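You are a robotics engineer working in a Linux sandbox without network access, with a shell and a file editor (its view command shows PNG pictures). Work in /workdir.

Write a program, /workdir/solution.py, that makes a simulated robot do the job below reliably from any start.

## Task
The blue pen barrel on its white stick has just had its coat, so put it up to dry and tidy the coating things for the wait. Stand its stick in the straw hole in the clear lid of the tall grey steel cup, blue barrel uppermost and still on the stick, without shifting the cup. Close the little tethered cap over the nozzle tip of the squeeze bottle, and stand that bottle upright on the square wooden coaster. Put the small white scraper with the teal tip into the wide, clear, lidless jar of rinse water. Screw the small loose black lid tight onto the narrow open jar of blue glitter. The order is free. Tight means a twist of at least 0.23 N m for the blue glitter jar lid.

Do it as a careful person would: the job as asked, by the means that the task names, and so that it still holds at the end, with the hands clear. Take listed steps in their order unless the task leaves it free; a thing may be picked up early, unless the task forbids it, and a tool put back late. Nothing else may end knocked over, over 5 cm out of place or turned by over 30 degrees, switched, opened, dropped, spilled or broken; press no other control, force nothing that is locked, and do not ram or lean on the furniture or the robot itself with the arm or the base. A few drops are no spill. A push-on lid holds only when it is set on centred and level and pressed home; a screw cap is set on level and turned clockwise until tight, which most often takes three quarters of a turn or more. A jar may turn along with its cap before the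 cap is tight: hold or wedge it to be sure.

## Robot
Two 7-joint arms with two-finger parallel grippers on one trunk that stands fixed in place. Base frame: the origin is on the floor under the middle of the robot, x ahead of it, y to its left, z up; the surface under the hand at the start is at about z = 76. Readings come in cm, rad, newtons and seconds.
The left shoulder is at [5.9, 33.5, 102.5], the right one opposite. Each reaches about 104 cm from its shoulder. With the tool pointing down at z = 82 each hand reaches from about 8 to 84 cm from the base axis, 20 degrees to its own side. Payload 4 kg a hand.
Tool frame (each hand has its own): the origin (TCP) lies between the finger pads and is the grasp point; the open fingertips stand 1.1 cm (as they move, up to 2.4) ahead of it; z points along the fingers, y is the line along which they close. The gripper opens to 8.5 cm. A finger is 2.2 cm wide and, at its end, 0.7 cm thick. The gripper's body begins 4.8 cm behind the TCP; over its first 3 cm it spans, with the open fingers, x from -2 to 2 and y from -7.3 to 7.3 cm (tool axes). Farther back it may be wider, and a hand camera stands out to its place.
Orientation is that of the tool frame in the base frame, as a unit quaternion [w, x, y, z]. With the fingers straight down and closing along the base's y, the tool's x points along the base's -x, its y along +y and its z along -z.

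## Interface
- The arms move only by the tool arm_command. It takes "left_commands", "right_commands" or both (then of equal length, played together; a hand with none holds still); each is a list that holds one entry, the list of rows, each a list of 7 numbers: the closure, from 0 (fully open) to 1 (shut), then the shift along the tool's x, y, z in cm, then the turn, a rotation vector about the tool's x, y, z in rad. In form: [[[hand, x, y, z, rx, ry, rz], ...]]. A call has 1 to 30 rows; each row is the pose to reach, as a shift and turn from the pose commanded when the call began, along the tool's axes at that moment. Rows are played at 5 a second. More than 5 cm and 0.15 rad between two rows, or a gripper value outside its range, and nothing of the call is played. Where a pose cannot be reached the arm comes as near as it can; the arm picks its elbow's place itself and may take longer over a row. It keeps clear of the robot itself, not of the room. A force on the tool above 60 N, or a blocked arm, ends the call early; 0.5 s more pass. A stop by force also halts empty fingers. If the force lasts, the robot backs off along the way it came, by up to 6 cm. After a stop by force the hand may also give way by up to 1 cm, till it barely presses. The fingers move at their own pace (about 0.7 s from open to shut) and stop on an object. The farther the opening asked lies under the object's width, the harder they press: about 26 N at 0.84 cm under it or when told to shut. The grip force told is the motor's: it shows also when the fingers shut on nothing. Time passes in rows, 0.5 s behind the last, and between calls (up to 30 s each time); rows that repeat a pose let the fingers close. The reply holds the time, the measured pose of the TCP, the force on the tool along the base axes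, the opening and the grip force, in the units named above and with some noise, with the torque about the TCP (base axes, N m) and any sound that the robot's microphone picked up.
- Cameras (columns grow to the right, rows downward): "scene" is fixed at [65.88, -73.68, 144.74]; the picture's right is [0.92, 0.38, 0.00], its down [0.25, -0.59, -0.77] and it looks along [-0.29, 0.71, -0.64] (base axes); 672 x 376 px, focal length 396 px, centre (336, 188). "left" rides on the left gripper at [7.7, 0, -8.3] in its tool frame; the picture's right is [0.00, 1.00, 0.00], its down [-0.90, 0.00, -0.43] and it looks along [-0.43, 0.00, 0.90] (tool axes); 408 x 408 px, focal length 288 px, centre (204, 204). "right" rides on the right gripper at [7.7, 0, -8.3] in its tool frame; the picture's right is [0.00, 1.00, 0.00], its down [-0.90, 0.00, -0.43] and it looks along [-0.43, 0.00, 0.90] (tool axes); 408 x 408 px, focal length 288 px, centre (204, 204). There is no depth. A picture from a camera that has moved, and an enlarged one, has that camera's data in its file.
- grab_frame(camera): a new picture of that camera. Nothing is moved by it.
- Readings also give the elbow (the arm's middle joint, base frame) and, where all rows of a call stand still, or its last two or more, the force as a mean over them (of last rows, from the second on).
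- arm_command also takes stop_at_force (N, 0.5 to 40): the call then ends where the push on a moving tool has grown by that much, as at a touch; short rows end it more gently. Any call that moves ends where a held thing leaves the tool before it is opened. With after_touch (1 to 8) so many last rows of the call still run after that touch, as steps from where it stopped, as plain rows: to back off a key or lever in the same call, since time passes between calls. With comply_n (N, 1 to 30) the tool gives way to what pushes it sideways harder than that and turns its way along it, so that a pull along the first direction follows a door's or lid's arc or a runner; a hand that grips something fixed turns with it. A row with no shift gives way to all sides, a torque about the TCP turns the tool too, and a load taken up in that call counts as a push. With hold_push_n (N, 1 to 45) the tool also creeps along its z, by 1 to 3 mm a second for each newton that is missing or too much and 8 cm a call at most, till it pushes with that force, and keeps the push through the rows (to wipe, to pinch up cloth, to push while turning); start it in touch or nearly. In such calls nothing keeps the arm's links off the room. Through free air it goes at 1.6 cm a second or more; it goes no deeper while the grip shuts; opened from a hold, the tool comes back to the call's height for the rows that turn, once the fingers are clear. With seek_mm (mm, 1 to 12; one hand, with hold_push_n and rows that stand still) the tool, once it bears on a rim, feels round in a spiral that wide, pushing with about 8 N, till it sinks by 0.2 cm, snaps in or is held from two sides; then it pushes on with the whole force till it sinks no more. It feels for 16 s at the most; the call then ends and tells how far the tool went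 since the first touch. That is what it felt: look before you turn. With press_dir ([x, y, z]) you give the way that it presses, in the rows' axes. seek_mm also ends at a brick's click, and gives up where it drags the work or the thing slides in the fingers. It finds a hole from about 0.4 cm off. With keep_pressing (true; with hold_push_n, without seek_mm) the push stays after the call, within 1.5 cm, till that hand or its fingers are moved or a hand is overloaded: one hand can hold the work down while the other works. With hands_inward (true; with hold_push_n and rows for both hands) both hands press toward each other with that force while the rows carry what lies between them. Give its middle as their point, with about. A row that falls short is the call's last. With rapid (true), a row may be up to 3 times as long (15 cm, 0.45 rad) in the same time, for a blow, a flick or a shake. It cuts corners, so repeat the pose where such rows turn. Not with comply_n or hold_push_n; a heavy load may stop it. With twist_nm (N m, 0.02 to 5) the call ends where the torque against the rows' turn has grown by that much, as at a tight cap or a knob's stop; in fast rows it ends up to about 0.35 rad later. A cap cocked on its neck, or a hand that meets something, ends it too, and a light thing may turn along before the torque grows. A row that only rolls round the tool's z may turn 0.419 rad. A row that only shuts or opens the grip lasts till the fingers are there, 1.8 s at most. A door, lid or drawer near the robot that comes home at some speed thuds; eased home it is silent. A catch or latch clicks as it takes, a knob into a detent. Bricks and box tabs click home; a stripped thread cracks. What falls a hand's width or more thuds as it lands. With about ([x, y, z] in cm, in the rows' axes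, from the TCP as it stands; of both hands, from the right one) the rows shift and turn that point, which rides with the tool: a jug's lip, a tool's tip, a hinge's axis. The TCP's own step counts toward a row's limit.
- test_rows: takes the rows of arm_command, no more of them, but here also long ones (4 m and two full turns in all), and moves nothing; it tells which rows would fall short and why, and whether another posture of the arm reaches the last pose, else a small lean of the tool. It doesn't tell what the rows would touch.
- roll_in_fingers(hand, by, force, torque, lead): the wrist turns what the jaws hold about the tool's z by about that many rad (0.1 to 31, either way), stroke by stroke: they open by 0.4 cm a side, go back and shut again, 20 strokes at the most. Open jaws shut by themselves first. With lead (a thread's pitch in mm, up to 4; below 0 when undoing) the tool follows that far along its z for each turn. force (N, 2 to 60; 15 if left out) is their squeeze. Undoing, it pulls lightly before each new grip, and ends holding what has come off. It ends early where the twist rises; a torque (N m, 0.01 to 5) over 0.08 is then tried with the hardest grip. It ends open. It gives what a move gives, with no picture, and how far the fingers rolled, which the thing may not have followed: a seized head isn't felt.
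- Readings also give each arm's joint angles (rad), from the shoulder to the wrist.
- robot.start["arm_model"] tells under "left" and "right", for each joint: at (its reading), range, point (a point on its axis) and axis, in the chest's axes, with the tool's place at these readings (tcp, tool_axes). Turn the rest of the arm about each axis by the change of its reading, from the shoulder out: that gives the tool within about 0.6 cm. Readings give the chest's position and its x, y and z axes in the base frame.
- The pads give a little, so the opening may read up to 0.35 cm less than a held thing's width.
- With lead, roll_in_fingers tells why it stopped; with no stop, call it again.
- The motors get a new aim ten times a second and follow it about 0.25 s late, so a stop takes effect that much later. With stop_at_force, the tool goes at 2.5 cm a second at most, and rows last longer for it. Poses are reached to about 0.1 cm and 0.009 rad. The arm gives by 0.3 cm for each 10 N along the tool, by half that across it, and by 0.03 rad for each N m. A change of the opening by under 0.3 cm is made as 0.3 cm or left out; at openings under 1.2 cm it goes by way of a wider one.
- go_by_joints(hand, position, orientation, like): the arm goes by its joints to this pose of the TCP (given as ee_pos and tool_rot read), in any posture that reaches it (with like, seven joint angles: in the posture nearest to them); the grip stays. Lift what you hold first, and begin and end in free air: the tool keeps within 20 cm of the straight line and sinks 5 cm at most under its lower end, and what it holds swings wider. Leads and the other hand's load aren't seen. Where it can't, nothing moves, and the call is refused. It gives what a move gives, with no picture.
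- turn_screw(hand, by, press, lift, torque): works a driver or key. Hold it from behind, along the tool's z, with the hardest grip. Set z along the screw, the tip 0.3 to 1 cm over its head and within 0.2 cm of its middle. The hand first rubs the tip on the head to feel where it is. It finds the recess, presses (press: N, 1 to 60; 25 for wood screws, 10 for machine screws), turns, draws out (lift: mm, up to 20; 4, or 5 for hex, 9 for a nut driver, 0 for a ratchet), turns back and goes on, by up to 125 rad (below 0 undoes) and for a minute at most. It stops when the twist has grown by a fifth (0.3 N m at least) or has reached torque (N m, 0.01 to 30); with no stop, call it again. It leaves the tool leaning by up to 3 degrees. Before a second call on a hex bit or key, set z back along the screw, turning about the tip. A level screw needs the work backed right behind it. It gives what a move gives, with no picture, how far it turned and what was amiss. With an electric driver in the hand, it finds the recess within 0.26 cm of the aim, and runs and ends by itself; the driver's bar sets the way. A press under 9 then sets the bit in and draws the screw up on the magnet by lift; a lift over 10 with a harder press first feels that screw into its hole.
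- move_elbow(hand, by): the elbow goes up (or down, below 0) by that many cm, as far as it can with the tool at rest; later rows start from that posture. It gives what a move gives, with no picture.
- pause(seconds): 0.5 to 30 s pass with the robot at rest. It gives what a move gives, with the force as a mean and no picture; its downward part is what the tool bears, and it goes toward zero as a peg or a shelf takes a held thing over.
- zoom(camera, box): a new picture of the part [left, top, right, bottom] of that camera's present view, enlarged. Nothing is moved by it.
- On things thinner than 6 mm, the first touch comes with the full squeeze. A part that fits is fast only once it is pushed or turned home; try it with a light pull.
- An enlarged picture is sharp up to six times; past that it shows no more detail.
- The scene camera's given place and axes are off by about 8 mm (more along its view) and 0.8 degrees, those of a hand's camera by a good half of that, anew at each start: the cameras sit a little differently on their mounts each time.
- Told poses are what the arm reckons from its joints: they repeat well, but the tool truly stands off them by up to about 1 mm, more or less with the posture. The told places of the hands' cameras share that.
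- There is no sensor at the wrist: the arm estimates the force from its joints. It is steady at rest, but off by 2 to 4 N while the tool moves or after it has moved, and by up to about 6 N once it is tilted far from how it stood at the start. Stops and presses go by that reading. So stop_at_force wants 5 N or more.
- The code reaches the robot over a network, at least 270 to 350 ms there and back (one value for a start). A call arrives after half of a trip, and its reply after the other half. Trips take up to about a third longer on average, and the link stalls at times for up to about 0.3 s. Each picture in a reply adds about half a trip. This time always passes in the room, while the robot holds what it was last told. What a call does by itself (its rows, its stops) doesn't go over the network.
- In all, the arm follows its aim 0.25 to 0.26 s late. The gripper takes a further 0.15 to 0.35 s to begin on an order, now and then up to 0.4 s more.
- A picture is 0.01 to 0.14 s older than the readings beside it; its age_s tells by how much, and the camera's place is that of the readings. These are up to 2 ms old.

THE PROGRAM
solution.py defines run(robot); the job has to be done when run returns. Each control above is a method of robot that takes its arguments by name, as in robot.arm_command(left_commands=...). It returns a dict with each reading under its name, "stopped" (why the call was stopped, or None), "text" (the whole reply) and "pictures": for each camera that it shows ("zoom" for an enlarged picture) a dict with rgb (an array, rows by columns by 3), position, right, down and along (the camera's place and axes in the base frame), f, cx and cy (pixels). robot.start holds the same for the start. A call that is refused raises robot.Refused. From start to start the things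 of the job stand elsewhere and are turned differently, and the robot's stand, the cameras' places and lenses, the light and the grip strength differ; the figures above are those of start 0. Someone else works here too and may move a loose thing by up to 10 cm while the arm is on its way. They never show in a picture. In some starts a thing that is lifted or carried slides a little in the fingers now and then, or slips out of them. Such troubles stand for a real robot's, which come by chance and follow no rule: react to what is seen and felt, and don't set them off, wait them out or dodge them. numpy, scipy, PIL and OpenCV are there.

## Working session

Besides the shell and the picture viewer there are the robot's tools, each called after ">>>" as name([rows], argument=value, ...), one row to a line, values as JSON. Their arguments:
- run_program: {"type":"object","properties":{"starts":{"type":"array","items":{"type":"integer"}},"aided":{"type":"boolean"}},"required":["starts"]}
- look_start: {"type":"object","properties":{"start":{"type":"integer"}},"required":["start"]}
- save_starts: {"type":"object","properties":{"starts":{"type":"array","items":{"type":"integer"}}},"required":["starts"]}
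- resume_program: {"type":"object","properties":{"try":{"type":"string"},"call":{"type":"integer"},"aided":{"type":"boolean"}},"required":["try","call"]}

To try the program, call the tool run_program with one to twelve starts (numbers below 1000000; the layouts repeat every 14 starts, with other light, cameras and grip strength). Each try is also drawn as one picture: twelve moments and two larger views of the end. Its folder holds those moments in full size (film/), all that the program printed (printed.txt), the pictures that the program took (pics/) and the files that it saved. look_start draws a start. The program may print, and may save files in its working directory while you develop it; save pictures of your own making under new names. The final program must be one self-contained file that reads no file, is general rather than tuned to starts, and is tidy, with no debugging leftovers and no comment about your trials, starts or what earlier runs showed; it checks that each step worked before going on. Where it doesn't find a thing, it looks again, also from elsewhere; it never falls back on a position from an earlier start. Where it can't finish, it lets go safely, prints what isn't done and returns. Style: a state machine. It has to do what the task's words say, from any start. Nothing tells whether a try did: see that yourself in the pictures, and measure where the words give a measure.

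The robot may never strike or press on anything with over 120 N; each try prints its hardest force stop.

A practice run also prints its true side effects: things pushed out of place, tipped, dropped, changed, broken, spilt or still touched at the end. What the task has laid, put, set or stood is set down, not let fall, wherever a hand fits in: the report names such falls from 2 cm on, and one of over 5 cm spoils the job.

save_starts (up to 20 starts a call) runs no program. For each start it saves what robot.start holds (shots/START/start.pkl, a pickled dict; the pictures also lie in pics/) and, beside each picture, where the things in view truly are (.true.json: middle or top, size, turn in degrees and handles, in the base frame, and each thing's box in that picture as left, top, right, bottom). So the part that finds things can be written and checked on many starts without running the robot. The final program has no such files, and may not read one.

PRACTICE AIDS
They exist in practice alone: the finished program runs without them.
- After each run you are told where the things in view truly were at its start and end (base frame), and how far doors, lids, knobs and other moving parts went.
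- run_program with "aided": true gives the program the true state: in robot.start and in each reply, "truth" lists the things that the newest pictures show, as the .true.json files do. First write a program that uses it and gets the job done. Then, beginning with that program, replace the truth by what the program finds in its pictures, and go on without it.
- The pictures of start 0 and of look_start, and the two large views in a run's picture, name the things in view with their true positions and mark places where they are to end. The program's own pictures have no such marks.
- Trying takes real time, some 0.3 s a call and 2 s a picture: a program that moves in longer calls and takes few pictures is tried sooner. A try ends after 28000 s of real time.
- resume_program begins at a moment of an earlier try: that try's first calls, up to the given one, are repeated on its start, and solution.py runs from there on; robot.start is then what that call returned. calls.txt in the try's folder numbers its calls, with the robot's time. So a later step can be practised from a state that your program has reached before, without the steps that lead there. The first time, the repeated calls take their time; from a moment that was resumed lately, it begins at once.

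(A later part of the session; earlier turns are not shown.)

```bash
cd /workdir; cat src/a_base.py src/b_arm.py
```

```text
"""Put a coated pen barrel up to dry and tidy the coating things.

Lengths are in cm, angles in rad, places in the base frame. The job is the state machine `Job` at the end.
"""
from collections import Counter
from contextlib import suppress
from dataclasses import dataclass
from functools import partial
from itertools import islice, product

import cv2
import numpy as np
from scipy import ndimage
from scipy.optimize import least_squares, minimize
from scipy.spatial import cKDTree
from scipy.spatial.transform import Rotation

DEG = np.pi / 180
UP = np.array([0.0, 0.0, 1.0])

# The bench. Beyond its front strip stand things that are none of the job's; the arms pass over them.
TABLE = 76.0
BENCH = (16.0, 88.0, -48.0, 66.0)
BACK_STRIP = (70.0, 100.0, -48.0, 66.0)
OPEN_STRIP = (30.0, 43.0, -27.0, 28.0)
LOADS_FROM_X = 25.0
CLUTTER_FROM_X = 48.0
CLUTTER_TOP = TABLE + 13.0
BACK_LIMIT_X = 83.5
SIDE_LIMIT_Y = 84.0
ROOF = TABLE + 21.5
MOVED_AT_MOST = 12.0

# The things: heights over their feet, and how far from its free end the stick is gripped.
JAR_HEIGHT = 7.5
HOLE_HEIGHT = 17.1
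COASTER_HEIGHT = 0.8
STICK_GRIP = 12.7

# The hand.
FULL_OPEN = 8.5
PAD_HALF_WIDTH = 1.1
WRIST_BACK = 31.0
CAMERA_PLACE = np.array([7.7, 0.0, -8.33])
CAMERA_TILT = 0.4458
CAMERA_F = 287.8
CAMERA_SIZE = 408


class Trouble(Exception):
    """A step did not work out."""


# ---------------------------------------------------------------- geometry

def unit(v):
    v = np.asarray(v, float)
    return v / (np.linalg.norm(v, axis=-1, keepdims=True) + 1e-12)


def ramp(value, zero, one):
    return np.clip((value - zero) / (one - zero), 0, 1)


def dots(*axes):
    """All combinations of the values, as rows."""
    return np.stack(np.meshgrid(*axes), -1).reshape(-1, len(axes)).astype(float)


def heading(angle):
    angle = np.asarray(angle, float)
    return np.stack([np.cos(angle), np.sin(angle), np.zeros_like(angle)], -1)


def bearing(v):
    return float(np.arctan2(v[1], v[0]))


def circle(degrees):
    """Angles all round, so many degrees apart."""
    return np.arange(0, 360, degrees) * DEG


def wrap(angle):
    return (angle + np.pi) % (2 * np.pi) - np.pi


def at_height(place, z):
    return np.array([place[0], place[1], z], float)


def apart(a, b):
    """Level distance between two places."""
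    return float(np.hypot(a[0] - b[0], a[1] - b[1]))


def turn(axis, angle):
    return Rotation.from_rotvec(unit(axis) * angle).as_matrix()


def turn_between(a, b):
    """The shortest turn that takes direction a to direction b."""
    return turn(np.cross(a, b), np.arccos(np.clip(unit(a) @ unit(b), -1, 1)))


def tool_frame(azimuth, pitch, flipped=False):
    """Fingers toward `azimuth` and `pitch` below level, jaws level, camera above (below if flipped)."""
    ahead = heading(azimuth)
    z = ahead * np.cos(pitch) - UP * np.sin(pitch)
    x = (ahead * np.sin(pitch) + UP * np.cos(pitch)) * (-1 if flipped else 1)
    return np.column_stack([x, np.cross(z, x), z])


def fingertip_reach(width):
    """How far the fingertips stand ahead of the TCP at this opening."""
    return np.sqrt(5.7 ** 2 - (width / 2 - 0.55) ** 2) - 3.28


def hand_balls(width):
    """The hand as balls (x, y, z, radius) in the tool frame; the first four are the fingers."""
    tip, half = fingertip_reach(width), width / 2
    knuckle, crank = np.array([0, half + 2.1, tip - 5.2, 1.4]), np.array([0, 5.0 + 0.1 * width, -6.3 - 0.27 * width, 1.3])
    paired = [(0, half + 0.6, tip - 1.0, 1.0), (0, half + 0.6, tip - 2.9, 1.1), knuckle, crank, (knuckle + crank) / 2,
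              (0, half + 0.3, tip - 5.3, 1.9), (0, half / 2 + 1.0, -6.0, 1.9), (0, 1.9, -8.0, 2.4), (5.8, 3.0, -15.2, 2.0)]
    single = [(0, 0, -12.5, 4.2), (0, 0, -16.5, 3.9), (0, 0, -21, 3.9), (0, 0, -26, 4.6), (0, 0, -WRIST_BACK, 5.4),
              (-3.8, 0, -10.2, 2.6), (8.0, 0, -10.0, 2.1), (5.8, 0, -15.2, 2.0)]
    return np.array([np.multiply(ball, (1, side, 1, 1)) for ball in paired for side in (1, -1)] + single)


def rod_balls(a, b, radius):
    count = int(np.linalg.norm(b - a) / 2.5) + 2
    return np.column_stack([np.linspace(a, b, count), np.full(count, radius)])


# ---------------------------------------------------------------- arms

class Chain:
    """Kinematics of one arm, for many postures at a time."""

    def __init__(self, model, chest):
        self.zero = np.array(model["at"])
        self.low, self.high = np.array(model["range"]).T
        self.points = np.vstack([model["point"], model["tcp"]]) + chest
        self.axes = unit(model["axis"])
        self.tool = Rotation.from_matrix(np.array(model["tool_axes"]).T).as_matrix()
        self.skew = np.array([np.cross(np.eye(3), axis) for axis in self.axes])
        span = np.array([1.9, 1.5, 1.5, np.pi, 2.6, np.pi, 0.0])
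        seeds = np.random.default_rng(0).uniform(np.maximum(self.low, -span), np.minimum(self.high, span), (60000, 7))
        _, frames, joints, _ = self.forward(seeds)
        useful = (joints[:, 5, 0] > 0) & (joints[:, 5, 2] > TABLE) & (joints[:, 3, 2] > joints[:, 5, 2] - 10)
        self.seeds, self.seed_frames = seeds[useful], frames[useful]
        self.seed_index = cKDTree(np.hstack([joints[useful, 5], 20 * frames[useful, :, 2]]))

    def forward(self, postures):
        """TCP places, tool frames, joint places and joint axes."""
        change = np.atleast_2d(postures) - self.zero
        count = len(change)
        sin, cos = np.sin(change)[..., None, None], np.cos(change)[..., None, None]
        joints, axes = np.empty((count, 7, 3)), np.empty((count, 7, 3))
        frame, place = np.broadcast_to(np.eye(3), (count, 3, 3)), self.points[0]
        for j, skew in enumerate(self.skew):
            joints[:, j], axes[:, j] = place, frame @ self.axes[j]
            frame = frame @ (np.eye(3) + sin[:, j] * skew + (1 - cos[:, j]) * (skew @ skew))
            place = place + frame @ (self.points[j + 1] - self.points[j])
        return place, frame @ self.tool, joints, axes

    def solve(self, places, frames, postures, rounds=25):
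        """Postures near the given ones that reach the poses, and which of them do."""
        postures = np.array(np.atleast_2d(postures), float)
        for left in range(rounds, -1, -1):
            place, frame, joints, axes = self.forward(postures)
            twist = Rotation.from_matrix(frames @ frame.transpose(0, 2, 1)).as_rotvec()
            error = np.hstack([(places - place) / 30, twist])
            if not left or np.abs(error).max() < 2e-4:
                return postures, np.linalg.norm(error, axis=1) < 2e-3
            effect = np.concatenate([np.cross(axes, place[:, None] - joints) / 30, axes], 2)
            normal = effect.transpose(0, 2, 1) @ effect + 2e-3 * np.eye(6)
            step = (effect @ np.linalg.solve(normal, error[..., None]))[..., 0]
            step *= np.minimum(1, 0.4 / (np.abs(step).max(1, keepdims=True) + 1e-9))
            postures = np.clip(postures + step, self.low + 0.04, self.high - 0.04)

    def guesses(self, places, frames, count):
        """`count` rough elbow-up postures for each pose."""
        keys = np.hstack([places - WRIST_BACK * frames[:, :, 2], 20 * frames[:, :, 2]])
        nearest = self.seed_index.query(keys, count)[1].ravel()
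        postures, have = self.seeds[nearest], self.seed_frames[nearest]
        wanted = np.repeat(frames[:, :, 0], count, 0)
        roll = np.arctan2((wanted * have[:, :, 1]).sum(1), (wanted * have[:, :, 0]).sum(1))
        postures[:, 6] = roll * np.sign(self.axes[6] @ self.tool[:, 2])
        return postures

    def travel(self, start, postures):
        """The length of the TCP's path from a posture to each of the others."""
        stations = np.linspace(start, postures, 5)
        places = self.forward(stations.reshape(-1, 7))[0].reshape(5, -1, 3)
        return np.linalg.norm(np.diff(places, axis=0), axis=2).sum(0)

    def slack(self, postures):
        """How far the tightest joint is from its end; a stretched elbow counts as an end."""
        room = np.minimum(postures - self.low, self.high - postures)
        return np.minimum(room.min(-1), (postures[..., 3] - 0.2) / 2)


@dataclass
class Plan:
    """Poses for an arm to pass, a posture for each, and what that costs."""
    arm: "Arm"
    poses: list
    postures: np.ndarray
    cost: float


def cheapest(plans, what):
    if not plans:
        raise Trouble(f"no way to {what}")
    return min(plans, key=lambda plan: plan.cost)


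class Arm:
    """One arm with its hand: readings, collision-checked planning and moves."""

    def __init__(self, rig, side):
        self.rig, self.side = rig, side
        self.sign = 1 if side == "left" else -1
        self.chain = Chain(rig.robot.start["arm_model"][side], np.array(rig.readings["chest position"]))
        self.closure = 0.0
        self.held = None
        self.way_out = []
        self.other = None
        self.parking = np.array([30.0, 50.0 * self.sign, TABLE + 36])
        upright = tool_frame(np.pi, 90 * DEG)[None]
        self.parked_posture = self.chain.solve(self.parking, upright, self.posture)[0]

    def reading(self, name):
        return np.array(self.rig.readings[f"{self.side}_{name}"], float)

    @property
    def place(self):
        return self.reading("ee_pos")

    @property
    def frame(self):
        return Rotation.from_quat(np.roll(self.reading("tool_rot"), -1)).as_matrix()

    @property
    def posture(self):
        return self.reading("joint angles")

    @property
    def width(self):
        return float(self.reading("gripper_width"))

    @property
    def grips(self):
        """Whether the fingers still press on the held thing."""
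        return bool(self.held) and abs(self.width - self.held.width) < 0.4 and self.reading("finger_force") > 3

    @property
    def shoulder(self):
        return self.chain.points[1]

    def to_tool(self, places):
        return (np.asarray(places) - self.place) @ self.frame

    def to_base(self, places):
        return np.asarray(places) @ self.frame.T + self.place

    # Planning

    def balls(self, postures, width=None, load=None):
        """Middles and radii of the balls of hand, load and links, and how far behind the TCP each is."""
        place, frame, joints, _ = self.chain.forward(postures)
        if load is None:
            load = self.held.balls if self.held else np.zeros((0, 4))
        hand = hand_balls(np.clip(self.width if width is None else width, 0, FULL_OPEN))
        carried = np.vstack([hand, load])
        upper = np.linspace(joints[:, 1], joints[:, 3], 7, axis=1)[:, 2:]
        fore = np.linspace(joints[:, 3], joints[:, 5], 6, axis=1)[:, 1:-1]
        middles = np.concatenate([place[:, None] + carried[:, :3] @ frame.transpose(0, 2, 1), upper, fore], 1)
        radii = np.concatenate([carried[:, 3], np.full(5, 6.5), np.full(4, 5.2)])
        behind = np.concatenate([-hand[:, 2], np.zeros(len(load)), np.full(9, np.inf)])
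        behind[:4] = 0
        return middles, radii, behind

    def clearance(self, postures, width=None, load=None, touching=(), other=None):
        """Least free distance in each posture. Fingers and load may meet the bench and the things in `touching`."""
        middles, radii, behind = self.balls(postures, width, load)
        x, y, z = np.moveaxis(middles, -1, 0)
        gap = np.where(behind > 0, np.minimum(z - TABLE + 0.5, self.rig.back_limit - x), np.inf)
        gap = np.minimum(gap, np.where(behind > 19, np.maximum(z - CLUTTER_TOP, CLUTTER_FROM_X - x), np.inf))
        gap = np.minimum(gap, SIDE_LIMIT_Y - np.abs(y))
        from_own_foot = np.linalg.norm((middles - self.shoulder).clip((-np.inf, -np.inf, 0)), axis=2)
        gap = np.minimum(gap, np.where(np.isfinite(behind), from_own_foot - 10, np.inf))
        for name, cx, cy, radius, top in self.rig.obstacles(self):
            out, over = np.hypot(x - cx, y - cy) - radius, z - top
            distance = np.where((out > 0) & (over > 0), np.hypot(out, over), np.maximum(out, over))
            if name in touching:
                distance = np.where(behind > 0, distance + 1.0, np.inf)
            gap = np.minimum(gap, distance)
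        others, their_radii, _ = self.other.balls(self.other.posture) if other is None else other
        for middle, radius in zip(others.reshape(-1, 3), np.tile(their_radii, len(others))):
            gap = np.minimum(gap, np.sqrt((x - middle[0]) ** 2 + (y - middle[1]) ** 2 + (z - middle[2]) ** 2) - radius)
        return (gap - radii).min(1)

    def rate(self, options, costs=0.0, margin=0.5, start=None, tries=6, **scene):
        """Cost and postures of each option, a list of poses to be passed in straight lines; inf where it can't be."""
        places = np.array([[pose[0] for pose in option] for option in options])
        frames = np.array([[pose[1] for pose in option] for option in options])
        start = self.posture if start is None else start
        owner = np.repeat(np.arange(len(options)), tries)
        track = self.chain.guesses(places[:, 0], frames[:, 0], tries)[:, None]
        track[::tries] = start
        room = np.full(len(owner), np.inf)
        best_cost, best_track = np.full(len(options), np.inf), np.zeros((*places.shape[:2], 7))
        for k in range(places.shape[1]):
            postures, good = self.chain.solve(places[owner, k], frames[owner, k], track[:, -1])
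            good &= self.chain.slack(postures) > 0.08
            if k:
                good &= np.abs(postures - track[:, -1]).max(1) < 1.7
            if good.any():
                room[good] = np.minimum(room[good], self.clearance(postures[good], **scene))
            good &= room > margin
            if not good.any():
                return best_cost, best_track
            owner, room, track = owner[good], room[good], np.concatenate([track, postures[:, None]], 1)[good]
        track = track[:, 1:]
        cost = (np.broadcast_to(costs, len(options))[owner] + 0.5 * np.maximum(0, 3.5 - room) + 3 * np.maximum(0, 1.2 - room)
                + 8 * np.maximum(0, 0.35 - self.chain.slack(track).min(1))
                + 3 * np.maximum(0, 0.35 - np.abs(track[..., 5]).min(1))
                + 0.3 * np.abs(track[:, 0, 2]) + 0.25 * np.abs(track[:, 0] - start).max(1)
                + 0.02 * self.chain.travel(start, track[:, 0]))
        for i in np.argsort(-cost):
            best_cost[owner[i]], best_track[owner[i]] = cost[i], track[i]
        return best_cost, best_track

    def plans(self, options, costs=0.0, **rules):
        """The plans for all options that can be done, cheapest first."""
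        cost, tracks = self.rate(options, costs, **rules)
        return [Plan(self, options[i], tracks[i], cost[i]) for i in np.argsort(cost) if np.isfinite(cost[i])]

    def leg_is_clear(self, a, b, need_a, need_b):
        """Whether the joint-wise straight way is free; near its ends it need be no freer than they are."""
        postures = np.linspace(a, b, int(np.abs(b - a).max() / 0.04) + 3)
        place = self.chain.forward(postures)[0]
        from_a, from_b = (np.linalg.norm(place - end, axis=1, keepdims=True) for end in (place[0], place[-1]))
        need = np.minimum(3.0, np.minimum(need_a + (from_a / 12) ** 2, need_b + (from_b / 12) ** 2))
        return bool((self.flying_room(postures) > need).all())

    def flying_room(self, postures):
        """For each posture: its clearance, its height over the clutter, and how far a load is inside the bench's edge."""
        middles, radii, behind = self.balls(postures)
        inside = middles[:, behind == 0, 0].mean(1) - (LOADS_FROM_X if self.held else -np.inf)
        return np.column_stack([self.clearance(postures), (middles[..., 2] - radii).min(1) - CLUTTER_TOP, inside])

    def route(self, goal):
        """Postures that lead clear of everything to the goal; none if no way is found."""
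        start = self.posture
        need_start, need_goal = np.minimum(3.0, self.flying_room(np.array([start, goal])) - 0.4)
        if self.leg_is_clear(start, goal, need_start, need_goal):
            return [goal]
        rng = np.random.default_rng(1)
        share = rng.uniform(0, 1, (600, 1))
        vias = start + share * (goal - start) + rng.normal(size=(600, 7)) * rng.uniform(0.05, 0.6, (600, 1))
        places, frames, _, _ = self.chain.forward([start, goal])
        overhead = [self.chain.solve(places + up * UP, frames, [start, goal])[0] for up in (7, 12, 18)]
        vias = np.clip(np.vstack([vias, *overhead]), self.chain.low + 0.15, self.chain.high - 0.15)
        vias = vias[self.flying_room(vias).min(1) > 4]
        detours = sum(np.linalg.norm(vias - end, axis=1) + 0.04 * self.chain.travel(end, vias) for end in (start, goal))
        vias = vias[np.argsort(detours)[:150]]
        outward, inward = [], []
        for via in vias:
            leaves, arrives = self.leg_is_clear(start, via, need_start, 3), self.leg_is_clear(via, goal, 3, need_goal)
            if leaves and arrives:
                return [via, goal]
            outward += [via] * leaves
            inward += [via] * arrives
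        for first in outward[:12]:
            for second in inward[:12]:
                if self.leg_is_clear(first, second, 3, 3):
                    return [first, second, goal]
        return []

    # Moving

    def fly(self, goal):
        """Go through free air to a posture; whether there was a way."""
        route = self.route(goal)
        for posture in route:
            before = self.posture
            if not self.fly_leg(posture):
                self.fly_leg(before)
                return False
            if np.linalg.norm(self.reading("wrist_force")) > 18:
                self.fly_leg(before)
                raise Trouble(f"the {self.side} arm met something on its way")
        return bool(route)

    def begin(self, plans, what):
        """Go to the start of the first of the plans to which there is a way, and return that plan."""
        for plan in plans[:6]:
            if self.fly(plan.postures[0]):
                return plan
        raise Trouble(f"no way for the {self.side} arm to {what}")

    def fly_leg(self, goal, splits=3):
        """Go joint-wise straight, in halves where the robot would not take that way whole; whether it went."""
        start = self.posture
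        if np.abs(goal - start).max() < 0.004:
            return True
        places, frames, _, _ = self.chain.forward(np.linspace(start, goal, 15))
        bulge = np.linalg.norm(places - np.linspace(places[0], places[-1], 15), axis=1).max()
        sag = min(places[0, 2], places[-1, 2]) - places[:, 2].min()
        if not splits or (bulge < 15 and sag < 3.5):
            with suppress(self.rig.robot.Refused):
                reply = self.rig.call("go_by_joints", hand=self.side, position=places[-1].tolist(), like=goal.tolist(),
                                      orientation=np.roll(Rotation.from_matrix(frames[-1]).as_quat(), 1).tolist())
                if reply["stopped"]:
                    raise Trouble(f"the {self.side} arm was stopped: {reply['stopped']}")
                return True
        return splits > 0 and self.fly_leg((start + goal) / 2, splits - 1) and self.fly_leg(goal, splits - 1)

    def play(self, rows, **options):
        rows = [[float(value) for value in row] for row in rows]
        return self.rig.call("arm_command", **{f"{self.side}_commands": [rows]}, **options)

    def follow(self, poses, step=3.0, swing=0.12, rest=0, **options):
        """Pass through the poses in straight lines; returns the last reply."""
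        path, (place, frame) = [], (self.place, self.frame)
        for next_place, next_frame in poses:
            twist = Rotation.from_matrix(next_frame @ frame.T).as_rotvec()
            count = int(max(1, np.ceil(np.linalg.norm(next_place - place) / step), np.ceil(np.linalg.norm(twist) / swing)))
            path += [(place + (next_place - place) * share, Rotation.from_rotvec(twist * share).as_matrix() @ frame)
                     for share in np.arange(1, count + 1) / count]
            place, frame = path[-1]
        path += path[-1:] * rest
        origin, axes = self.place, self.frame
        for first in range(0, len(path), 30):
            part = path[first:first + 30]
            reply = self.play([[self.closure, *((p - origin) @ axes), *Rotation.from_matrix(axes.T @ f).as_rotvec()]
                               for p, f in part], **options)
            if reply["stopped"]:
                break
            origin, axes = part[-1]
        return reply

    def move(self, place, frame=None, **options):
        """A straight move through free air."""
        reply = self.follow([(place, self.frame if frame is None else frame)], **options)
        if reply["stopped"] or np.linalg.norm(self.place - place) > 1.0:
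            raise Trouble(f"the {self.side} hand fell short: {reply['stopped'] or 'out of reach'}")

    def ease(self, *poses, step=0.5):
        """Pass slowly through poses close to things, where nothing should resist."""
        reply = self.follow(poses, step=step, stop_at_force=12)
        if reply["stopped"] or np.linalg.norm(self.place - poses[-1][0]) > 1.0:
            raise Trouble(f"the {self.side} hand did not get through: {reply['stopped'] or 'out of reach'}")

    def lower(self, z, step=0.2):
        """Go slowly down to a height at most; whether a touch ended it."""
        return bool(self.follow([(at_height(self.place, z), self.frame)], step=step, stop_at_force=5.5)["stopped"])

    def jaws(self, width, rows=1):
        """Set the opening, by degrees if there are several rows."""
        closures = np.linspace(1 - self.width / FULL_OPEN, 1 - width / FULL_OPEN, rows + 1)[1:].clip(0, 1)
        self.closure = closures[-1]
        self.play([[closure, 0, 0, 0, 0, 0, 0] for closure in closures])

    def let_go(self, by):
        """Open gently by so many cm."""
        self.jaws(self.width + by, rows=6)
        self.held = None

    def back_out(self):
        """Leave a tight place by the way noted on going in."""
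        poses, self.way_out = self.way_out, []
        if poses:
            self.follow(poses, step=1.0)

    def park(self, ask_for_room=True):
        """Wait high up at the arm's own side; the other arm goes first if it is in the way."""
        if np.linalg.norm(self.place - self.parking) < 3:
            return
        options = [[(self.parking, tool_frame(azimuth, pitch * DEG))] for azimuth in circle(30) for pitch in (90, 70)]
        if not any(self.fly(plan.postures[0]) for plan in self.plans(options)[:1]):
            if ask_for_room and not self.other.way_out:
                self.other.park(ask_for_room=False)
            self.begin(self.plans(options), "park")
```

```bash
cd /workdir; cat src/c_cam.py src/d_see.py
```

```text
# ---------------------------------------------------------------- cameras

def edge_field(rgb):
    """Cosine and sine of twice the gradient's angle: about 1 long on any clear edge, 0 on plain ground."""
    gx, gy = (cv2.Scharr(rgb, cv2.CV_32F, *order, scale=1 / 32) for order in ((1, 0), (0, 1)))
    xx, xy, yy = (cv2.GaussianBlur((a * b).sum(2), (0, 0), 0.9) for a, b in ((gx, gx), (gx, gy), (gy, gy)))
    power = xx + yy
    floor = cv2.GaussianBlur(power, (0, 0), 2.5) + 2 * np.percentile(power, 35) + 0.05
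    return 1.5 * np.dstack([xx - yy, 2 * xy]) / (power + floor)[..., None]


def colour_map(rgb, name):
    """From 0 to 1, how well each pixel of a white-balanced picture has the named colour."""
    r, g, b = np.moveaxis(rgb / (rgb.sum(2, keepdims=True) + 30), 2, 0)
    if name == "teal":
        return ramp(g - r, 0.06, 0.15) * ramp(b - g, 0.07, 0.04) * ramp(b - g, -0.06, -0.03)
    if name == "blue":
        return ramp(g - r, 0.027, 0.06) * ramp(b - g, 0.0, 0.025) * ramp(b - 2 * g + r, 0.06, 0.03)
    if name == "wood":
        return ramp(r - g, 0.005, 0.02) * ramp(g - b, 0.03, 0.055)
    if name == "cream":
        return ramp(g - b, 0.006, 0.02) * ramp(r - g, 0.03, 0.018)
    light = rgb.mean(2)
    if name == "gleam":
        return ramp(cv2.morphologyEx(light, cv2.MORPH_TOPHAT, np.ones((5, 5))) / (light + 20), 0.05, 0.15)
    return ramp(light / np.percentile(light, 10), 1.7, 2.6)


class Lens:
    """What is learned about one camera: its mounting error (a shift and a turn) and its colour cast."""

    def __init__(self, name, rgb):
        self.name, self.mount, self.pairs = name, np.zeros(6), 0
        pixels = np.reshape(rgb, (-1, 3)) + 1.0
        pixels = pixels[pixels.max(1) < 252]
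        bright = pixels[pixels.sum(1) >= np.percentile(pixels.sum(1), 88)]
        self.cast = np.median(bright / bright.mean(1, keepdims=True), 0).astype(np.float32)

    def calibrate(self, pictures):
        """Take the mounting error from these pictures if they show it better than any before."""
        mount, pairs = fit_mount(pictures)
        if pairs > self.pairs:
            self.mount, self.pairs = mount[:6], pairs
        for picture in pictures:
            picture.remount(self.mount)


class Picture:
    """A picture with its camera's corrected pose."""

    def __init__(self, data, lens, robot_balls):
        self.data, self.lens, self.robot_balls = data, lens, robot_balls
        self.rgb = np.ascontiguousarray(data["rgb"], np.uint8)
        self.grey = cv2.cvtColor(self.rgb, cv2.COLOR_RGB2GRAY).astype(np.float32)
        self.f, self.centre = data["f"], np.array([data["cx"], data["cy"]]) - 0.5
        self.remount(lens.mount)

    def remount(self, mount):
        told = np.column_stack([self.data["right"], self.data["down"], self.data["along"]])
        self.place = np.array(self.data["position"]) + told @ mount[:3]
        self.axes = told @ Rotation.from_rotvec(mount[3:6]).as_matrix()
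        self.cache = {}

    def project(self, places):
        local = (np.asarray(places) - self.place) @ self.axes
        return self.centre + self.f * local[..., :2] / np.maximum(local[..., 2:], 1e-3)

    def rays(self, pixels):
        flat = (np.asarray(pixels) - self.centre) / self.f
        return flat @ self.axes[:, :2].T + self.axes[:, 2]

    def on_level(self, pixels, z):
        rays = self.rays(pixels)
        return self.place + rays * (z - self.place[2]) / np.minimum(rays[..., 2:], -1e-3)

    def scale(self, places):
        """Pixels to the cm at these places."""
        return self.f / np.maximum(1.0, (np.asarray(places) - self.place) @ self.axes[:, 2])

    def sample(self, layer, pixels, outside=0.0):
        pixels = np.clip(pixels, -1e4, 1e4).astype(np.float32)
        grid = pixels.reshape(-1, pixels.shape[-2] if pixels.ndim > 2 else 1, 2)
        values = np.concatenate([cv2.remap(layer, grid[i:i + 30000], None, cv2.INTER_LINEAR, borderValue=[outside] * 4)
                                 for i in range(0, len(grid), 30000)])
        return values.reshape(pixels.shape[:-1] + layer.shape[2:])

    @property
    def free(self):
        """1 where the robot does not hide the room, else 0."""
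        if "free" not in self.cache:
            rows, columns = self.grey.shape
            rays = unit(self.rays(np.stack(np.meshgrid(np.arange(1, columns, 3), np.arange(1, rows, 3)), -1)))
            offsets = self.robot_balls[:, :3] - self.place
            distance, radii = np.linalg.norm(offsets, axis=1), self.robot_balls[:, 3] + 0.3
            outside = distance > radii + 1.5
            hidden = (rays @ offsets[outside].T > np.sqrt(distance[outside] ** 2 - radii[outside] ** 2)).any(-1)
            self.cache["free"] = cv2.resize((~hidden).astype(np.float32), (columns, rows))
        return self.cache["free"]

    def sees(self, places):
        return self.sample(self.free, self.project(places)) > 0.9

    def layer(self, name, blur=0.0):
        """The edge field or a colour's map, blurred by about so many pixels."""
        if name not in self.cache:
            smooth = cv2.GaussianBlur(self.rgb / self.lens.cast, (0, 0), 0.9)
            self.cache[name] = edge_field(smooth) if name == "edges" else colour_map(smooth, name)
        return cv2.GaussianBlur(self.cache[name], (0, 0), float(blur)) if blur > 0.6 else self.cache[name]

    def specks(self):
        """Pixels of small, lone, bright dots on a dark ground."""
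        if "specks" not in self.cache:
            ground = cv2.medianBlur(self.grey.astype(np.uint8), 9)
            lift = cv2.GaussianBlur(self.grey - ground, (0, 0), 0.9)
            fence = np.pad(np.zeros((7, 7), np.uint8), 2, constant_values=1)
            peaks = ((lift == cv2.dilate(lift, np.ones((5, 5)))) & (lift > max(2, 9 * np.median(np.abs(lift))))
                     & (lift > 2 * cv2.dilate(np.abs(lift), fence)) & (ground < 140) & (self.free > 0.5))
            v, u = np.add(np.nonzero(peaks[5:-5, 5:-5]), 5)

            def vertex(before, after):
                return 0.5 * (before - after) / (before + after - 2 * lift[v, u] - 1e-6)
            self.cache["specks"] = np.column_stack([u + vertex(lift[v, u - 1], lift[v, u + 1]),
                                                    v + vertex(lift[v - 1, u], lift[v + 1, u])])
        return self.cache["specks"]


def fit_mount(pictures):
    """The mounting error that makes the specks on the bench coincide in all pictures, and the count of pairs."""
    specks = [picture.specks() for picture in pictures]

    def on_bench(guess):
        for picture in pictures:
            picture.remount(guess)
        return [picture.on_level(dots, TABLE + guess[6])[:, :2] for picture, dots in zip(pictures, specks)]

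    def misfit(guess):
        spots = on_bench(guess)
        prior = guess / (1, 1, 1, 0.02, 0.02, 0.02, 0.3)
        return np.concatenate([(spots[i][a] - spots[j][b]).ravel() / 0.04 for i, j, a, b in pairs] + [prior])

    mount, pairs = np.zeros(7), []
    for search, agree in ((3.5, 0.35), (0.6, 0.25), (0.2, 0.2)):
        spots, pairs = on_bench(mount), []
        for i in range(len(pictures)):
            for j in range(i):
                offsets = spots[i][:, None] - spots[j][None]
                a, b = np.nonzero(np.linalg.norm(offsets, axis=2) < search)
                votes = np.linalg.norm(offsets[a, b][:, None] - offsets[a, b][None], axis=2) < agree
                if len(a) and votes.sum(1).max() >= 6 + len(a) / 50:
                    winners = votes[votes.sum(1).argmax()]
                    pairs.append((i, j, a[winners], b[winners]))
        mount = least_squares(misfit, mount, loss="soft_l1").x
    return mount, sum(len(pair[2]) for pair in pairs)


def view_pose(target, azimuth, dip, distance, flipped=False):
    """The tool pose whose camera sees the target clear of the fingers, along `azimuth` and `dip` below level."""
    lead = CAMERA_TILT - 0.2
    frame = tool_frame(azimuth, dip + (lead if flipped else -lead), flipped)
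    sight = frame @ [-np.sin(lead), 0, np.cos(lead)]
    return np.asarray(target) - distance * sight - frame @ CAMERA_PLACE, frame


class Rig:
    """The robot: its latest readings, its arms and cameras, and the upright things that it must keep clear of."""

    def __init__(self, robot):
        self.robot, self.readings = robot, robot.start
        self.left, self.right = self.arms = Arm(self, "left"), Arm(self, "right")
        self.left.other, self.right.other = self.right, self.left
        self.lenses = {camera: Lens(camera, data["rgb"]) for camera, data in robot.start["pictures"].items()}
        self.standing, self.back_limit = {}, BACK_LIMIT_X
        self.first = {camera: self.picture(data, camera) for camera, data in robot.start["pictures"].items()}

    def call(self, control, **arguments):
        reply = getattr(self.robot, control)(**arguments)
        if "left_ee_pos" in reply:
            self.readings = reply
        return reply

    def obstacles(self, arm):
        """Upright cylinders (name, x, y, radius, top)."""
        x, y, z = arm.other.shoulder
        return ([(name, *cylinder) for name, cylinders in self.standing.items() for cylinder in cylinders]
                + [("trunk", -5.5, 0.0, 3.0, np.inf), ("other arm's foot", x, y, 6.0, z + 10)])

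    def plans(self, options, costs, count, **rules):
        """So many of the cheapest plans of each arm, made as if the other were parked."""
        return [plan for arm in self.arms
                for plan in arm.plans(options, costs, other=arm.other.balls(arm.other.parked_posture), **rules)[:count]]

    def picture(self, data, camera):
        balls = [arm.balls(arm.posture, load=np.zeros((0, 4))) for arm in self.arms]
        return Picture(data, self.lenses[camera], np.vstack([np.column_stack([b[0][0], b[1]]) for b in balls]))

    def grab(self, arm):
        return self.picture(self.call("grab_frame", camera=arm.side)["pictures"][arm.side], arm.side)

    def zoom(self, arm, target, radius):
        """An enlarged picture of what lies within `radius` of the target, by a hand's camera."""
        mount = self.lenses[arm.side].mount
        sin, cos = np.sin(CAMERA_TILT), np.cos(CAMERA_TILT)
        local = (arm.to_tool(target) - CAMERA_PLACE) @ [[0, -cos, -sin], [1, 0, 0], [0, -sin, cos]] - mount[:3]
        local = local @ Rotation.from_rotvec(mount[3:6]).as_matrix()
        scale = CAMERA_F / max(local[2], 1.0)
        half = int(np.clip(radius * scale, CAMERA_SIZE / 12, CAMERA_SIZE / 2))
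        if half > 0.45 * CAMERA_SIZE:
            return self.grab(arm)
        u, v = (int(value) for value in np.clip(CAMERA_SIZE / 2 + scale * local[:2], half, CAMERA_SIZE - half))
        reply = self.call("zoom", camera=arm.side, box=[u - half, v - half, u + half, v + half])
        return self.picture(reply["pictures"]["zoom"], arm.side)

    def look(self, arm, target, azimuth, dip, distance, radius=np.inf, leeway=20, unlike=()):
        """A list with the picture from about the wished view, the more `unlike` earlier pictures the better; or an empty one."""
        changes = dots(np.arange(-leeway, leeway + 1, 10) * DEG, np.arange(-20, 21, 10) * DEG, (0, 6, 14))
        views = changes + (azimuth, dip, distance)
        sights = heading(views[:, 0]) * np.cos(views[:, 1:2]) - UP * np.sin(views[:, 1:2])
        costs = np.abs(changes) @ (40 / leeway, 4, 0.1) + 6 * self.hidden(arm, target, target - sights * views[:, 2:])
        for picture in unlike:
            costs += 3 * ramp(np.abs(sights @ unit(target - picture.place)), 0.7, 1)
        plans = arm.plans([[view_pose(target, *view)] for view in views], costs, margin=3.0, tries=4)
        plans = [plan for plan in plans[:60] if arm.flying_room(plan.postures).min() > 3]
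        return [self.zoom(arm, target, radius)] if any(arm.fly(plan.postures[0]) for plan in plans[:24:4]) else []

    def hidden(self, arm, target, eyes):
        """From 0 to 1 for each eye, how much the other arm or some other standing thing is in its line of sight."""
        lines = np.linspace(target, eyes, 14, axis=1)[:, 2:]
        middles, radii, _ = arm.other.balls(arm.other.posture, load=np.zeros((0, 4)))
        gap = (np.linalg.norm(lines[:, :, None] - middles, axis=3) - radii).min(2)
        for _, x, y, radius, top in self.obstacles(arm):
            if apart(target, (x, y)) > radius:
                gap = np.minimum(gap, np.maximum(np.linalg.norm(lines[..., :2] - (x, y), axis=2) - radius, lines[..., 2] - top))
        return ramp(gap.min(1), 3.5, 0)


# ---------------------------------------------------------------- finding things

NEAR, FAR = 1, -1


def ring(radius, z, count=24, half=0):
    """Edge bits (place, tangent, sideways offset in the picture, half that shows) of a level circle."""
    angles = np.arange(count) * 2 * np.pi / count
    return np.column_stack([radius * heading(angles) + z * UP, heading(angles + np.pi / 2), np.tile((0, half), (count, 1))])


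def line(corners, spacing, half=0):
    """Edge bits along a chain of corners."""
    bits = []
    for a, b in zip(np.array(corners[:-1], float), np.array(corners[1:], float)):
        count = max(1, round(np.linalg.norm(b - a) / spacing))
        bits += [(*(a + (b - a) * (i + 0.5) / count), *unit(b - a), 0, half) for i in range(count)]
    return np.array(bits)


def flanks(a, b, radii, spacing):
    """Edge bits of both sides of a round rod, as they show from any view."""
    bits = line([a, b], spacing)
    bits[:, 6] = np.linspace(*np.broadcast_to(radii, 2), len(bits))
    return np.vstack([bits, bits * (1, 1, 1, 1, 1, 1, -1, 1)])


def level(corners, z):
    return [(x, y, z) for x, y in corners]


@dataclass
class Sighting:
    """Where a shape was seen, and how well."""
    shape: "Shape"
    place: np.ndarray
    frame: np.ndarray
    score: float

    @property
    def azimuth(self):
        return bearing(self.frame[:, 0])

    @property
    def sure(self):
        return self.score > self.shape.sure

    def point(self, *local):
        return self.place + self.frame @ local


class Shape:
    """A thing's look in its own frame: edge bits, and patches (colour, weight, places) that have or lack a colour."""

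    def __init__(self, edges, patches=(), sure=0.4):
        self.edges, self.patches, self.sure = np.vstack(edges), patches, sure

    def shifted(self, by):
        return Shape([self.edges + (*by, 0, 0, 0, 0, 0)], [(*patch[:2], patch[2] + by) for patch in self.patches], self.sure)

    def match(self, pictures, places, frames, blur):
        """The score of each pose, with edges and colours blurred by so many cm."""
        groups = [self.edges[:, :3]] + [patch[2] for patch in self.patches]
        spots = [(places[:, None] + group @ frames.transpose(0, 2, 1)).astype(np.float32) for group in groups]
        ahead = spots[0] + (0.1 * self.edges[:, 3:6] @ frames.transpose(0, 2, 1)).astype(np.float32)
        facing = (np.cross(self.edges[:, 3:6], UP) * self.edges[:, 7:] @ frames.transpose(0, 2, 1)).astype(np.float32)
        middles = spots[0].mean(1)
        sums, seen = np.zeros((2, len(groups), len(places)))
        for picture in pictures:
            shown = picture.sees(spots[0][:, ::len(self.edges) // 6]).any(1)
            if not shown.any():
                continue
            softness = blur * np.median(picture.scale(middles[shown]))
            for k, group in enumerate(spots):
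                pixels = picture.project(group[shown])
                weights = picture.sample(picture.free, pixels)
                if k:
                    values = picture.sample(picture.layer(self.patches[k - 1][0], softness), pixels)
                else:
                    tx, ty = np.moveaxis(unit(picture.project(ahead[shown]) - pixels), -1, 0)
                    pixels += np.stack([ty, -tx], -1) * (self.edges[:, 6] * picture.scale(group[shown]))[..., None]
                    field = picture.sample(picture.layer("edges", softness), pixels)
                    values = field[..., 0] * (ty * ty - tx * tx) - 2 * field[..., 1] * tx * ty
                    weights *= 1 + np.sign(((picture.place - group[shown]) * facing[shown]).sum(2))
                sums[k, shown] += (values * weights).mean(1)
                seen[k, shown] += weights.mean(1)
        return np.array([1.0] + [patch[1] for patch in self.patches]) @ (sums / (seen + 0.15 * np.sqrt(len(pictures))))

    def fit(self, pictures, posing, guesses, steps, blur):
        """The best sighting that ever finer steps lead to from the guesses; `posing` turns guesses into poses."""
        rng = np.random.default_rng(0)
        steps, keep = np.array(steps, float), 64
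        while True:
            scores = np.concatenate([self.match(pictures, *posing(guesses[i:i + 3000]), blur)
                                     for i in range(0, len(guesses), 3000)])
            guesses = guesses[np.argsort(-scores)[:keep]]
            if blur < 0.012:
                places, frames = posing(guesses[:1])
                return Sighting(self, places[0], frames[0], float(scores.max()))
            jitter = rng.uniform(-0.8, 0.8, (len(guesses), 5 * len(steps), len(steps))) * steps
            guesses = np.vstack([guesses, *(guesses[:, None] + jitter)])
            steps, blur, keep = 0.62 * steps, 0.62 * blur, max(4, keep // 2)


def lying_at(z):
    """The posing of guesses (x, y, azimuth) at a height."""
    return lambda guesses: (guesses * (1, 1, 0) + z * UP, Rotation.from_rotvec(guesses * UP).as_matrix())


def best_of(sightings):
    """The clearest of the sightings that are sure, or None."""
    return max((seen for seen in sightings if seen.sure), key=lambda seen: seen.score, default=None)


@dataclass(eq=False)
class Thing:
    """A thing on the bench.

    shapes: its ways to look. lift: its origin's height. body: (radius, height) of the cylinders to keep clear of.
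    mark: for a thing that is not round, (colour, size, place along x) of the spot by which it is first noticed.
    rod: (one end, other end, radius) of the room that it takes when carried. region: where it may be.
    """
    name: str
    shapes: list
    lift: float = 0.0
    body: tuple = ()
    mark: tuple = None
    rod: tuple = None
    region: tuple = BENCH

    @property
    def height(self):
        return max((height for _, height in self.body), default=0.0)

    def find(self, pictures, near=None, within=0.0, floor=TABLE):
        """Its sighting within a distance of a place, or anywhere on the bench; None if it is not clearly seen."""
        return best_of(self.search(shape, pictures, near, within, floor + self.lift) for shape in self.shapes)

    def refind(self, pictures, last):
        """Its sighting if it still shows as it was last seen, and no better elsewhere; else None."""
        span, swing, z = np.arange(-3, 4) * 0.2, 2 * DEG if self.mark else 0.0, last.place[2]
        guesses = dots(last.place[0] + span, last.place[1] + span, last.azimuth + np.unique(np.arange(-2, 3) * swing))
        here = last.shape.fit(pictures, lying_at(z), guesses, (0.2, 0.2, swing), 0.14)
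        elsewhere = self.search(last.shape, pictures, last.place, MOVED_AT_MOST, z)
        return here if here.score > max(0.6 * last.shape.sure, elsewhere.sure * (elsewhere.score - 0.04)) else None

    def search(self, shape, pictures, near, within, z):
        step = 0.6
        if near is None:
            spots = dots(np.arange(*self.region[:2], step), np.arange(*self.region[2:], step), z)
        else:
            step = min(step, within / 6)
            span = np.arange(-within, within + step, step)
            spots = dots(near[0] + span, near[1] + span, z)
        guesses, swing = (self.turned_guesses(pictures, spots), 5 * DEG) if self.mark else (spots * (1, 1, 0), 0.0)
        return shape.fit(pictures, lying_at(z), guesses, (step, step, swing), 0.7 * step)

    def balls(self, place, frame):
        return rod_balls(place + frame @ self.rod[0], place + frame @ self.rod[1], self.rod[2])

    def turned_guesses(self, pictures, spots):
        colour, size, offset = self.mark
        sums, seen = np.zeros((2, len(spots)))
        for picture in pictures:
            shown = picture.sees(spots)
            if shown.any():
                blur = size * np.median(picture.scale(spots[shown]))
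                standing_out = picture.layer(colour, blur) - picture.layer(colour, 2.5 * blur)
                sums += shown * picture.sample(standing_out, picture.project(spots))
                seen += shown
        likely = spots[np.argsort(-sums / (seen + 0.5))[:120]]
        return np.vstack([(likely - offset * heading(azimuth)) * (1, 1, 0) + azimuth * UP for azimuth in circle(6)])


def scraper_shape(edges, blade, spine):
    """A teal blade on a pale handle; unlike the pen's barrel, it has no colour elsewhere."""
    beyond = dots(np.arange(6.5, 9), 0, 0.3)
    return Shape(edges, [("teal", 0.4, blade), ("pale", 0.2, spine), ("teal", -0.4, spine),
                         ("blue", -0.5, spine), ("blue", -0.3, beyond)], sure=0.8)


def flat_scraper(side):
    handle = np.array([(-5.4, -0.7), (-5.2, -1.05), (1.05, -1.2), (4.05, -0.85), (4.45, -0.35), (4.1, 0.65), (3.05, 1.25),
                       (-4.65, 1.05), (-5.1, 0.65), (-5.4, -0.7)]) * (1, side)
    tip = np.array([(3.35, 1.15), (3.35, 2.0), (5.45, 2.2), (4.6, -0.5)]) * (1, side)
    return scraper_shape([line(level(handle, 0.1), 0.7), line(level(tip, 0.1), 0.5)],
                         dots((3.9, 4.3, 4.7), (1.3 * side, 1.7 * side), 0.1), dots(np.arange(-4.5, 3), 0, 0.4))


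def scraper_on_edge(slope, blade_height):
    """It rests on its straight edge or, sloping, on the corner of its blade."""
    def sloping(corners, z):
        return np.array([(x, y, z + slope * (x + 5)) for x, y in corners])

    outline = ((-5.2, -0.42), (4.0, -0.42), (4.0, 0.42), (-5.2, 0.42), (-5.2, -0.42))
    return scraper_shape([line(sloping(outline, 1.6), 0.6, FAR), line(sloping(outline, -0.3), 0.6, NEAR)],
                         dots((4.7, 4.9), 0, (blade_height - 0.3, blade_height + 0.3)), sloping(dots(np.arange(-4.5, 3), 0), 0.7))


def square(half, z):
    return level([(half, half), (-half, half), (-half, -half), (half, -half), (half, half)], z)


GLITTER = ("blue", 0.3, dots((-0.7, 0.7), (-0.7, 0.7), (1.0, 2.0)))
OPEN_JAR = Shape([ring(2.0, JAR_HEIGHT), ring(2.05, 0.2, 12)], [GLITTER], sure=0.5)
LIDDED_JAR = Shape([ring(2.32, JAR_HEIGHT + 0.3, half=FAR), ring(2.35, JAR_HEIGHT - 0.8, half=NEAR), ring(2.05, 0.2, 16, NEAR),
                    flanks(UP, 6 * UP, 2.03, 1.2)], [GLITTER], sure=0.45)
STAND = Thing("phone stand", [Shape([ring(8.0, 0.6, 30), flanks(8 * UP, 17 * UP, 1.35, 1.0)],
                                    [("pale", -0.4, ring(6.0, 1.2, 10)[:, :3])], sure=0.3)],
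              body=((5.0, 52.0),), region=BACK_STRIP)
CUP = Thing("cup", [Shape([ring(4.8, 18.0), ring(4.15, 18.0), ring(0.87, HOLE_HEIGHT, 12)], sure=0.35)], body=((5.3, 18.0),))
WATER_JAR = Thing("water jar", [Shape([ring(3.6, 9.0, 32), ring(3.65, 0.1, 16)], sure=0.35)], body=((3.7, 9.0),))
GLITTER_JAR = Thing("glitter jar", [OPEN_JAR, LIDDED_JAR], body=((2.3, 7.8),), rod=(1.5 * UP, 6 * UP, 1.8))
BOTTLE = Thing("bottle", [Shape([ring(2.1, 16.5, 10), ring(3.03, 13.9, 12), ring(2.9, 11.1, 14), ring(3.05, 0.4, 8),
                                 flanks(UP, 13 * UP, 3.05, 1.2), flanks(15.3 * UP, 16.3 * UP, 2.15, 0.5),
                                 flanks(17.7 * UP, 19.9 * UP, (0.45, 0.3), 0.6)],
                                [("cream", 0.25, dots((-1.2, 1.2), (-1.2, 1.2), (2.5, 5.5, 8.5))),
                                 ("cream", -0.25, ring(8.0, 8.0, 12)[:, :3])], sure=0.35)],
               body=((3.2, 15.0), (2.3, 17.3), (1.3, 20.6)), rod=(3 * UP, 16 * UP, 3.2))
LID = Thing("black lid", [Shape([ring(2.32, 1.12, 36, FAR), ring(2.25, 1.15, 16, NEAR), ring(2.35, 0.05, 36, NEAR)],
                                [("pale", -0.2, ring(1.4, 1.2, 8)[:, :3]), ("blue", -0.4, ring(1.0, 1.2, 6)[:, :3]),
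                                 ("gleam", -0.6, ring(2.3, 0.6, 24)[:, :3])], sure=0.3)],
            body=((2.4, 1.2),), rod=(UP, 1.2 * UP, 2.3))
COASTER = Thing("coaster", [Shape([line(square(5.0, 0.85), 1.0)],
                                  [("wood", 0.5, line(square(4.0, 0.9), 2.0)[:, :3]),
                                   ("wood", -0.5, line(square(6.5, 0.1), 3.0)[:, :3])], sure=0.55)], mark=("wood", 2.5, 0.0))
FLAT_SCRAPERS = [flat_scraper(1), flat_scraper(-1)]
SCRAPER = Thing("scraper", FLAT_SCRAPERS + [scraper_on_edge(0.1, 0.6), scraper_on_edge(0.0, 2.0)], lift=0.5, mark=("teal", 0.7, 4.4),
                rod=((-4.5, 0, 0), (4.3, 0, 0), 1.8))
PEN = Thing("pen", [Shape([flanks((0, 0, 0), (15.5, 0, 0), 0.35, 0.8), flanks((15.5, 0, 0), (29.5, 0, 0), 0.53, 1.0)],
                          [("blue", 0.6, dots([*np.arange(15.7, 22.4, 0.4), *np.arange(26.5, 29.4, 0.4)], 0, 0)),
                           ("blue", -0.4, dots([*np.arange(12.9, 15.4, 0.4), *np.arange(29.7, 32, 0.4)], 0, 0))], sure=0.62)
                    .shifted((-STICK_GRIP, 0, 0))],
            lift=0.68, mark=("blue", 0.4, 19 - STICK_GRIP), rod=((-STICK_GRIP, 0, 0), (29.5 - STICK_GRIP, 0, 0), 1.0))

# The bottle's top from near, and the tip cap with its strap as they stand when shut, seen from their hinge.
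NOZZLE = Thing("nozzle", [Shape([ring(0.19, 19.95, 12), ring(2.15, 16.5, 20), ring(3.0, 13.7, 20),
                                 flanks(17.7 * UP, 19.8 * UP, (0.46, 0.3), 0.25), flanks(15.4 * UP, 16.3 * UP, 2.17, 0.3)], sure=0.17)])
HINGE = np.array([0.85, 0.0, 17.3])
STRAP = np.array([(1.15, 0.07, 17.7), (1.33, 0.07, 19.1), (1.1, 0.07, 20.1), (0.45, 0.07, 20.5)])
TIP_CAP = Shape([flanks(19.05 * UP, 20.15 * UP, 0.46, 0.14), ring(0.46, 19.02, 10), ring(0.38, 20.27, 10), line(STRAP, 0.35),
                 line(STRAP * (1, -1, 1), 0.35), flanks((0.63, 0, 17.7), (0.75, 0, 19.0), 0.07, 0.3)], sure=0.2).shifted(-HINGE)


def find_tip_cap(pictures, bottle):
    """The sighting of the bottle's tip cap, or None."""
    def posing(guesses):
        turned = Rotation.from_rotvec(guesses[:, :1] * UP)
        return bottle.place + turned.apply(HINGE), (turned * Rotation.from_rotvec(guesses[:, 1:] * (0, 1, 0))).as_matrix()

    guesses = dots(circle(4), np.arange(0, 101, 4) * DEG)
    return best_of([TIP_CAP.fit(pictures, posing, guesses, (4 * DEG, 4 * DEG), 0.07)])
```

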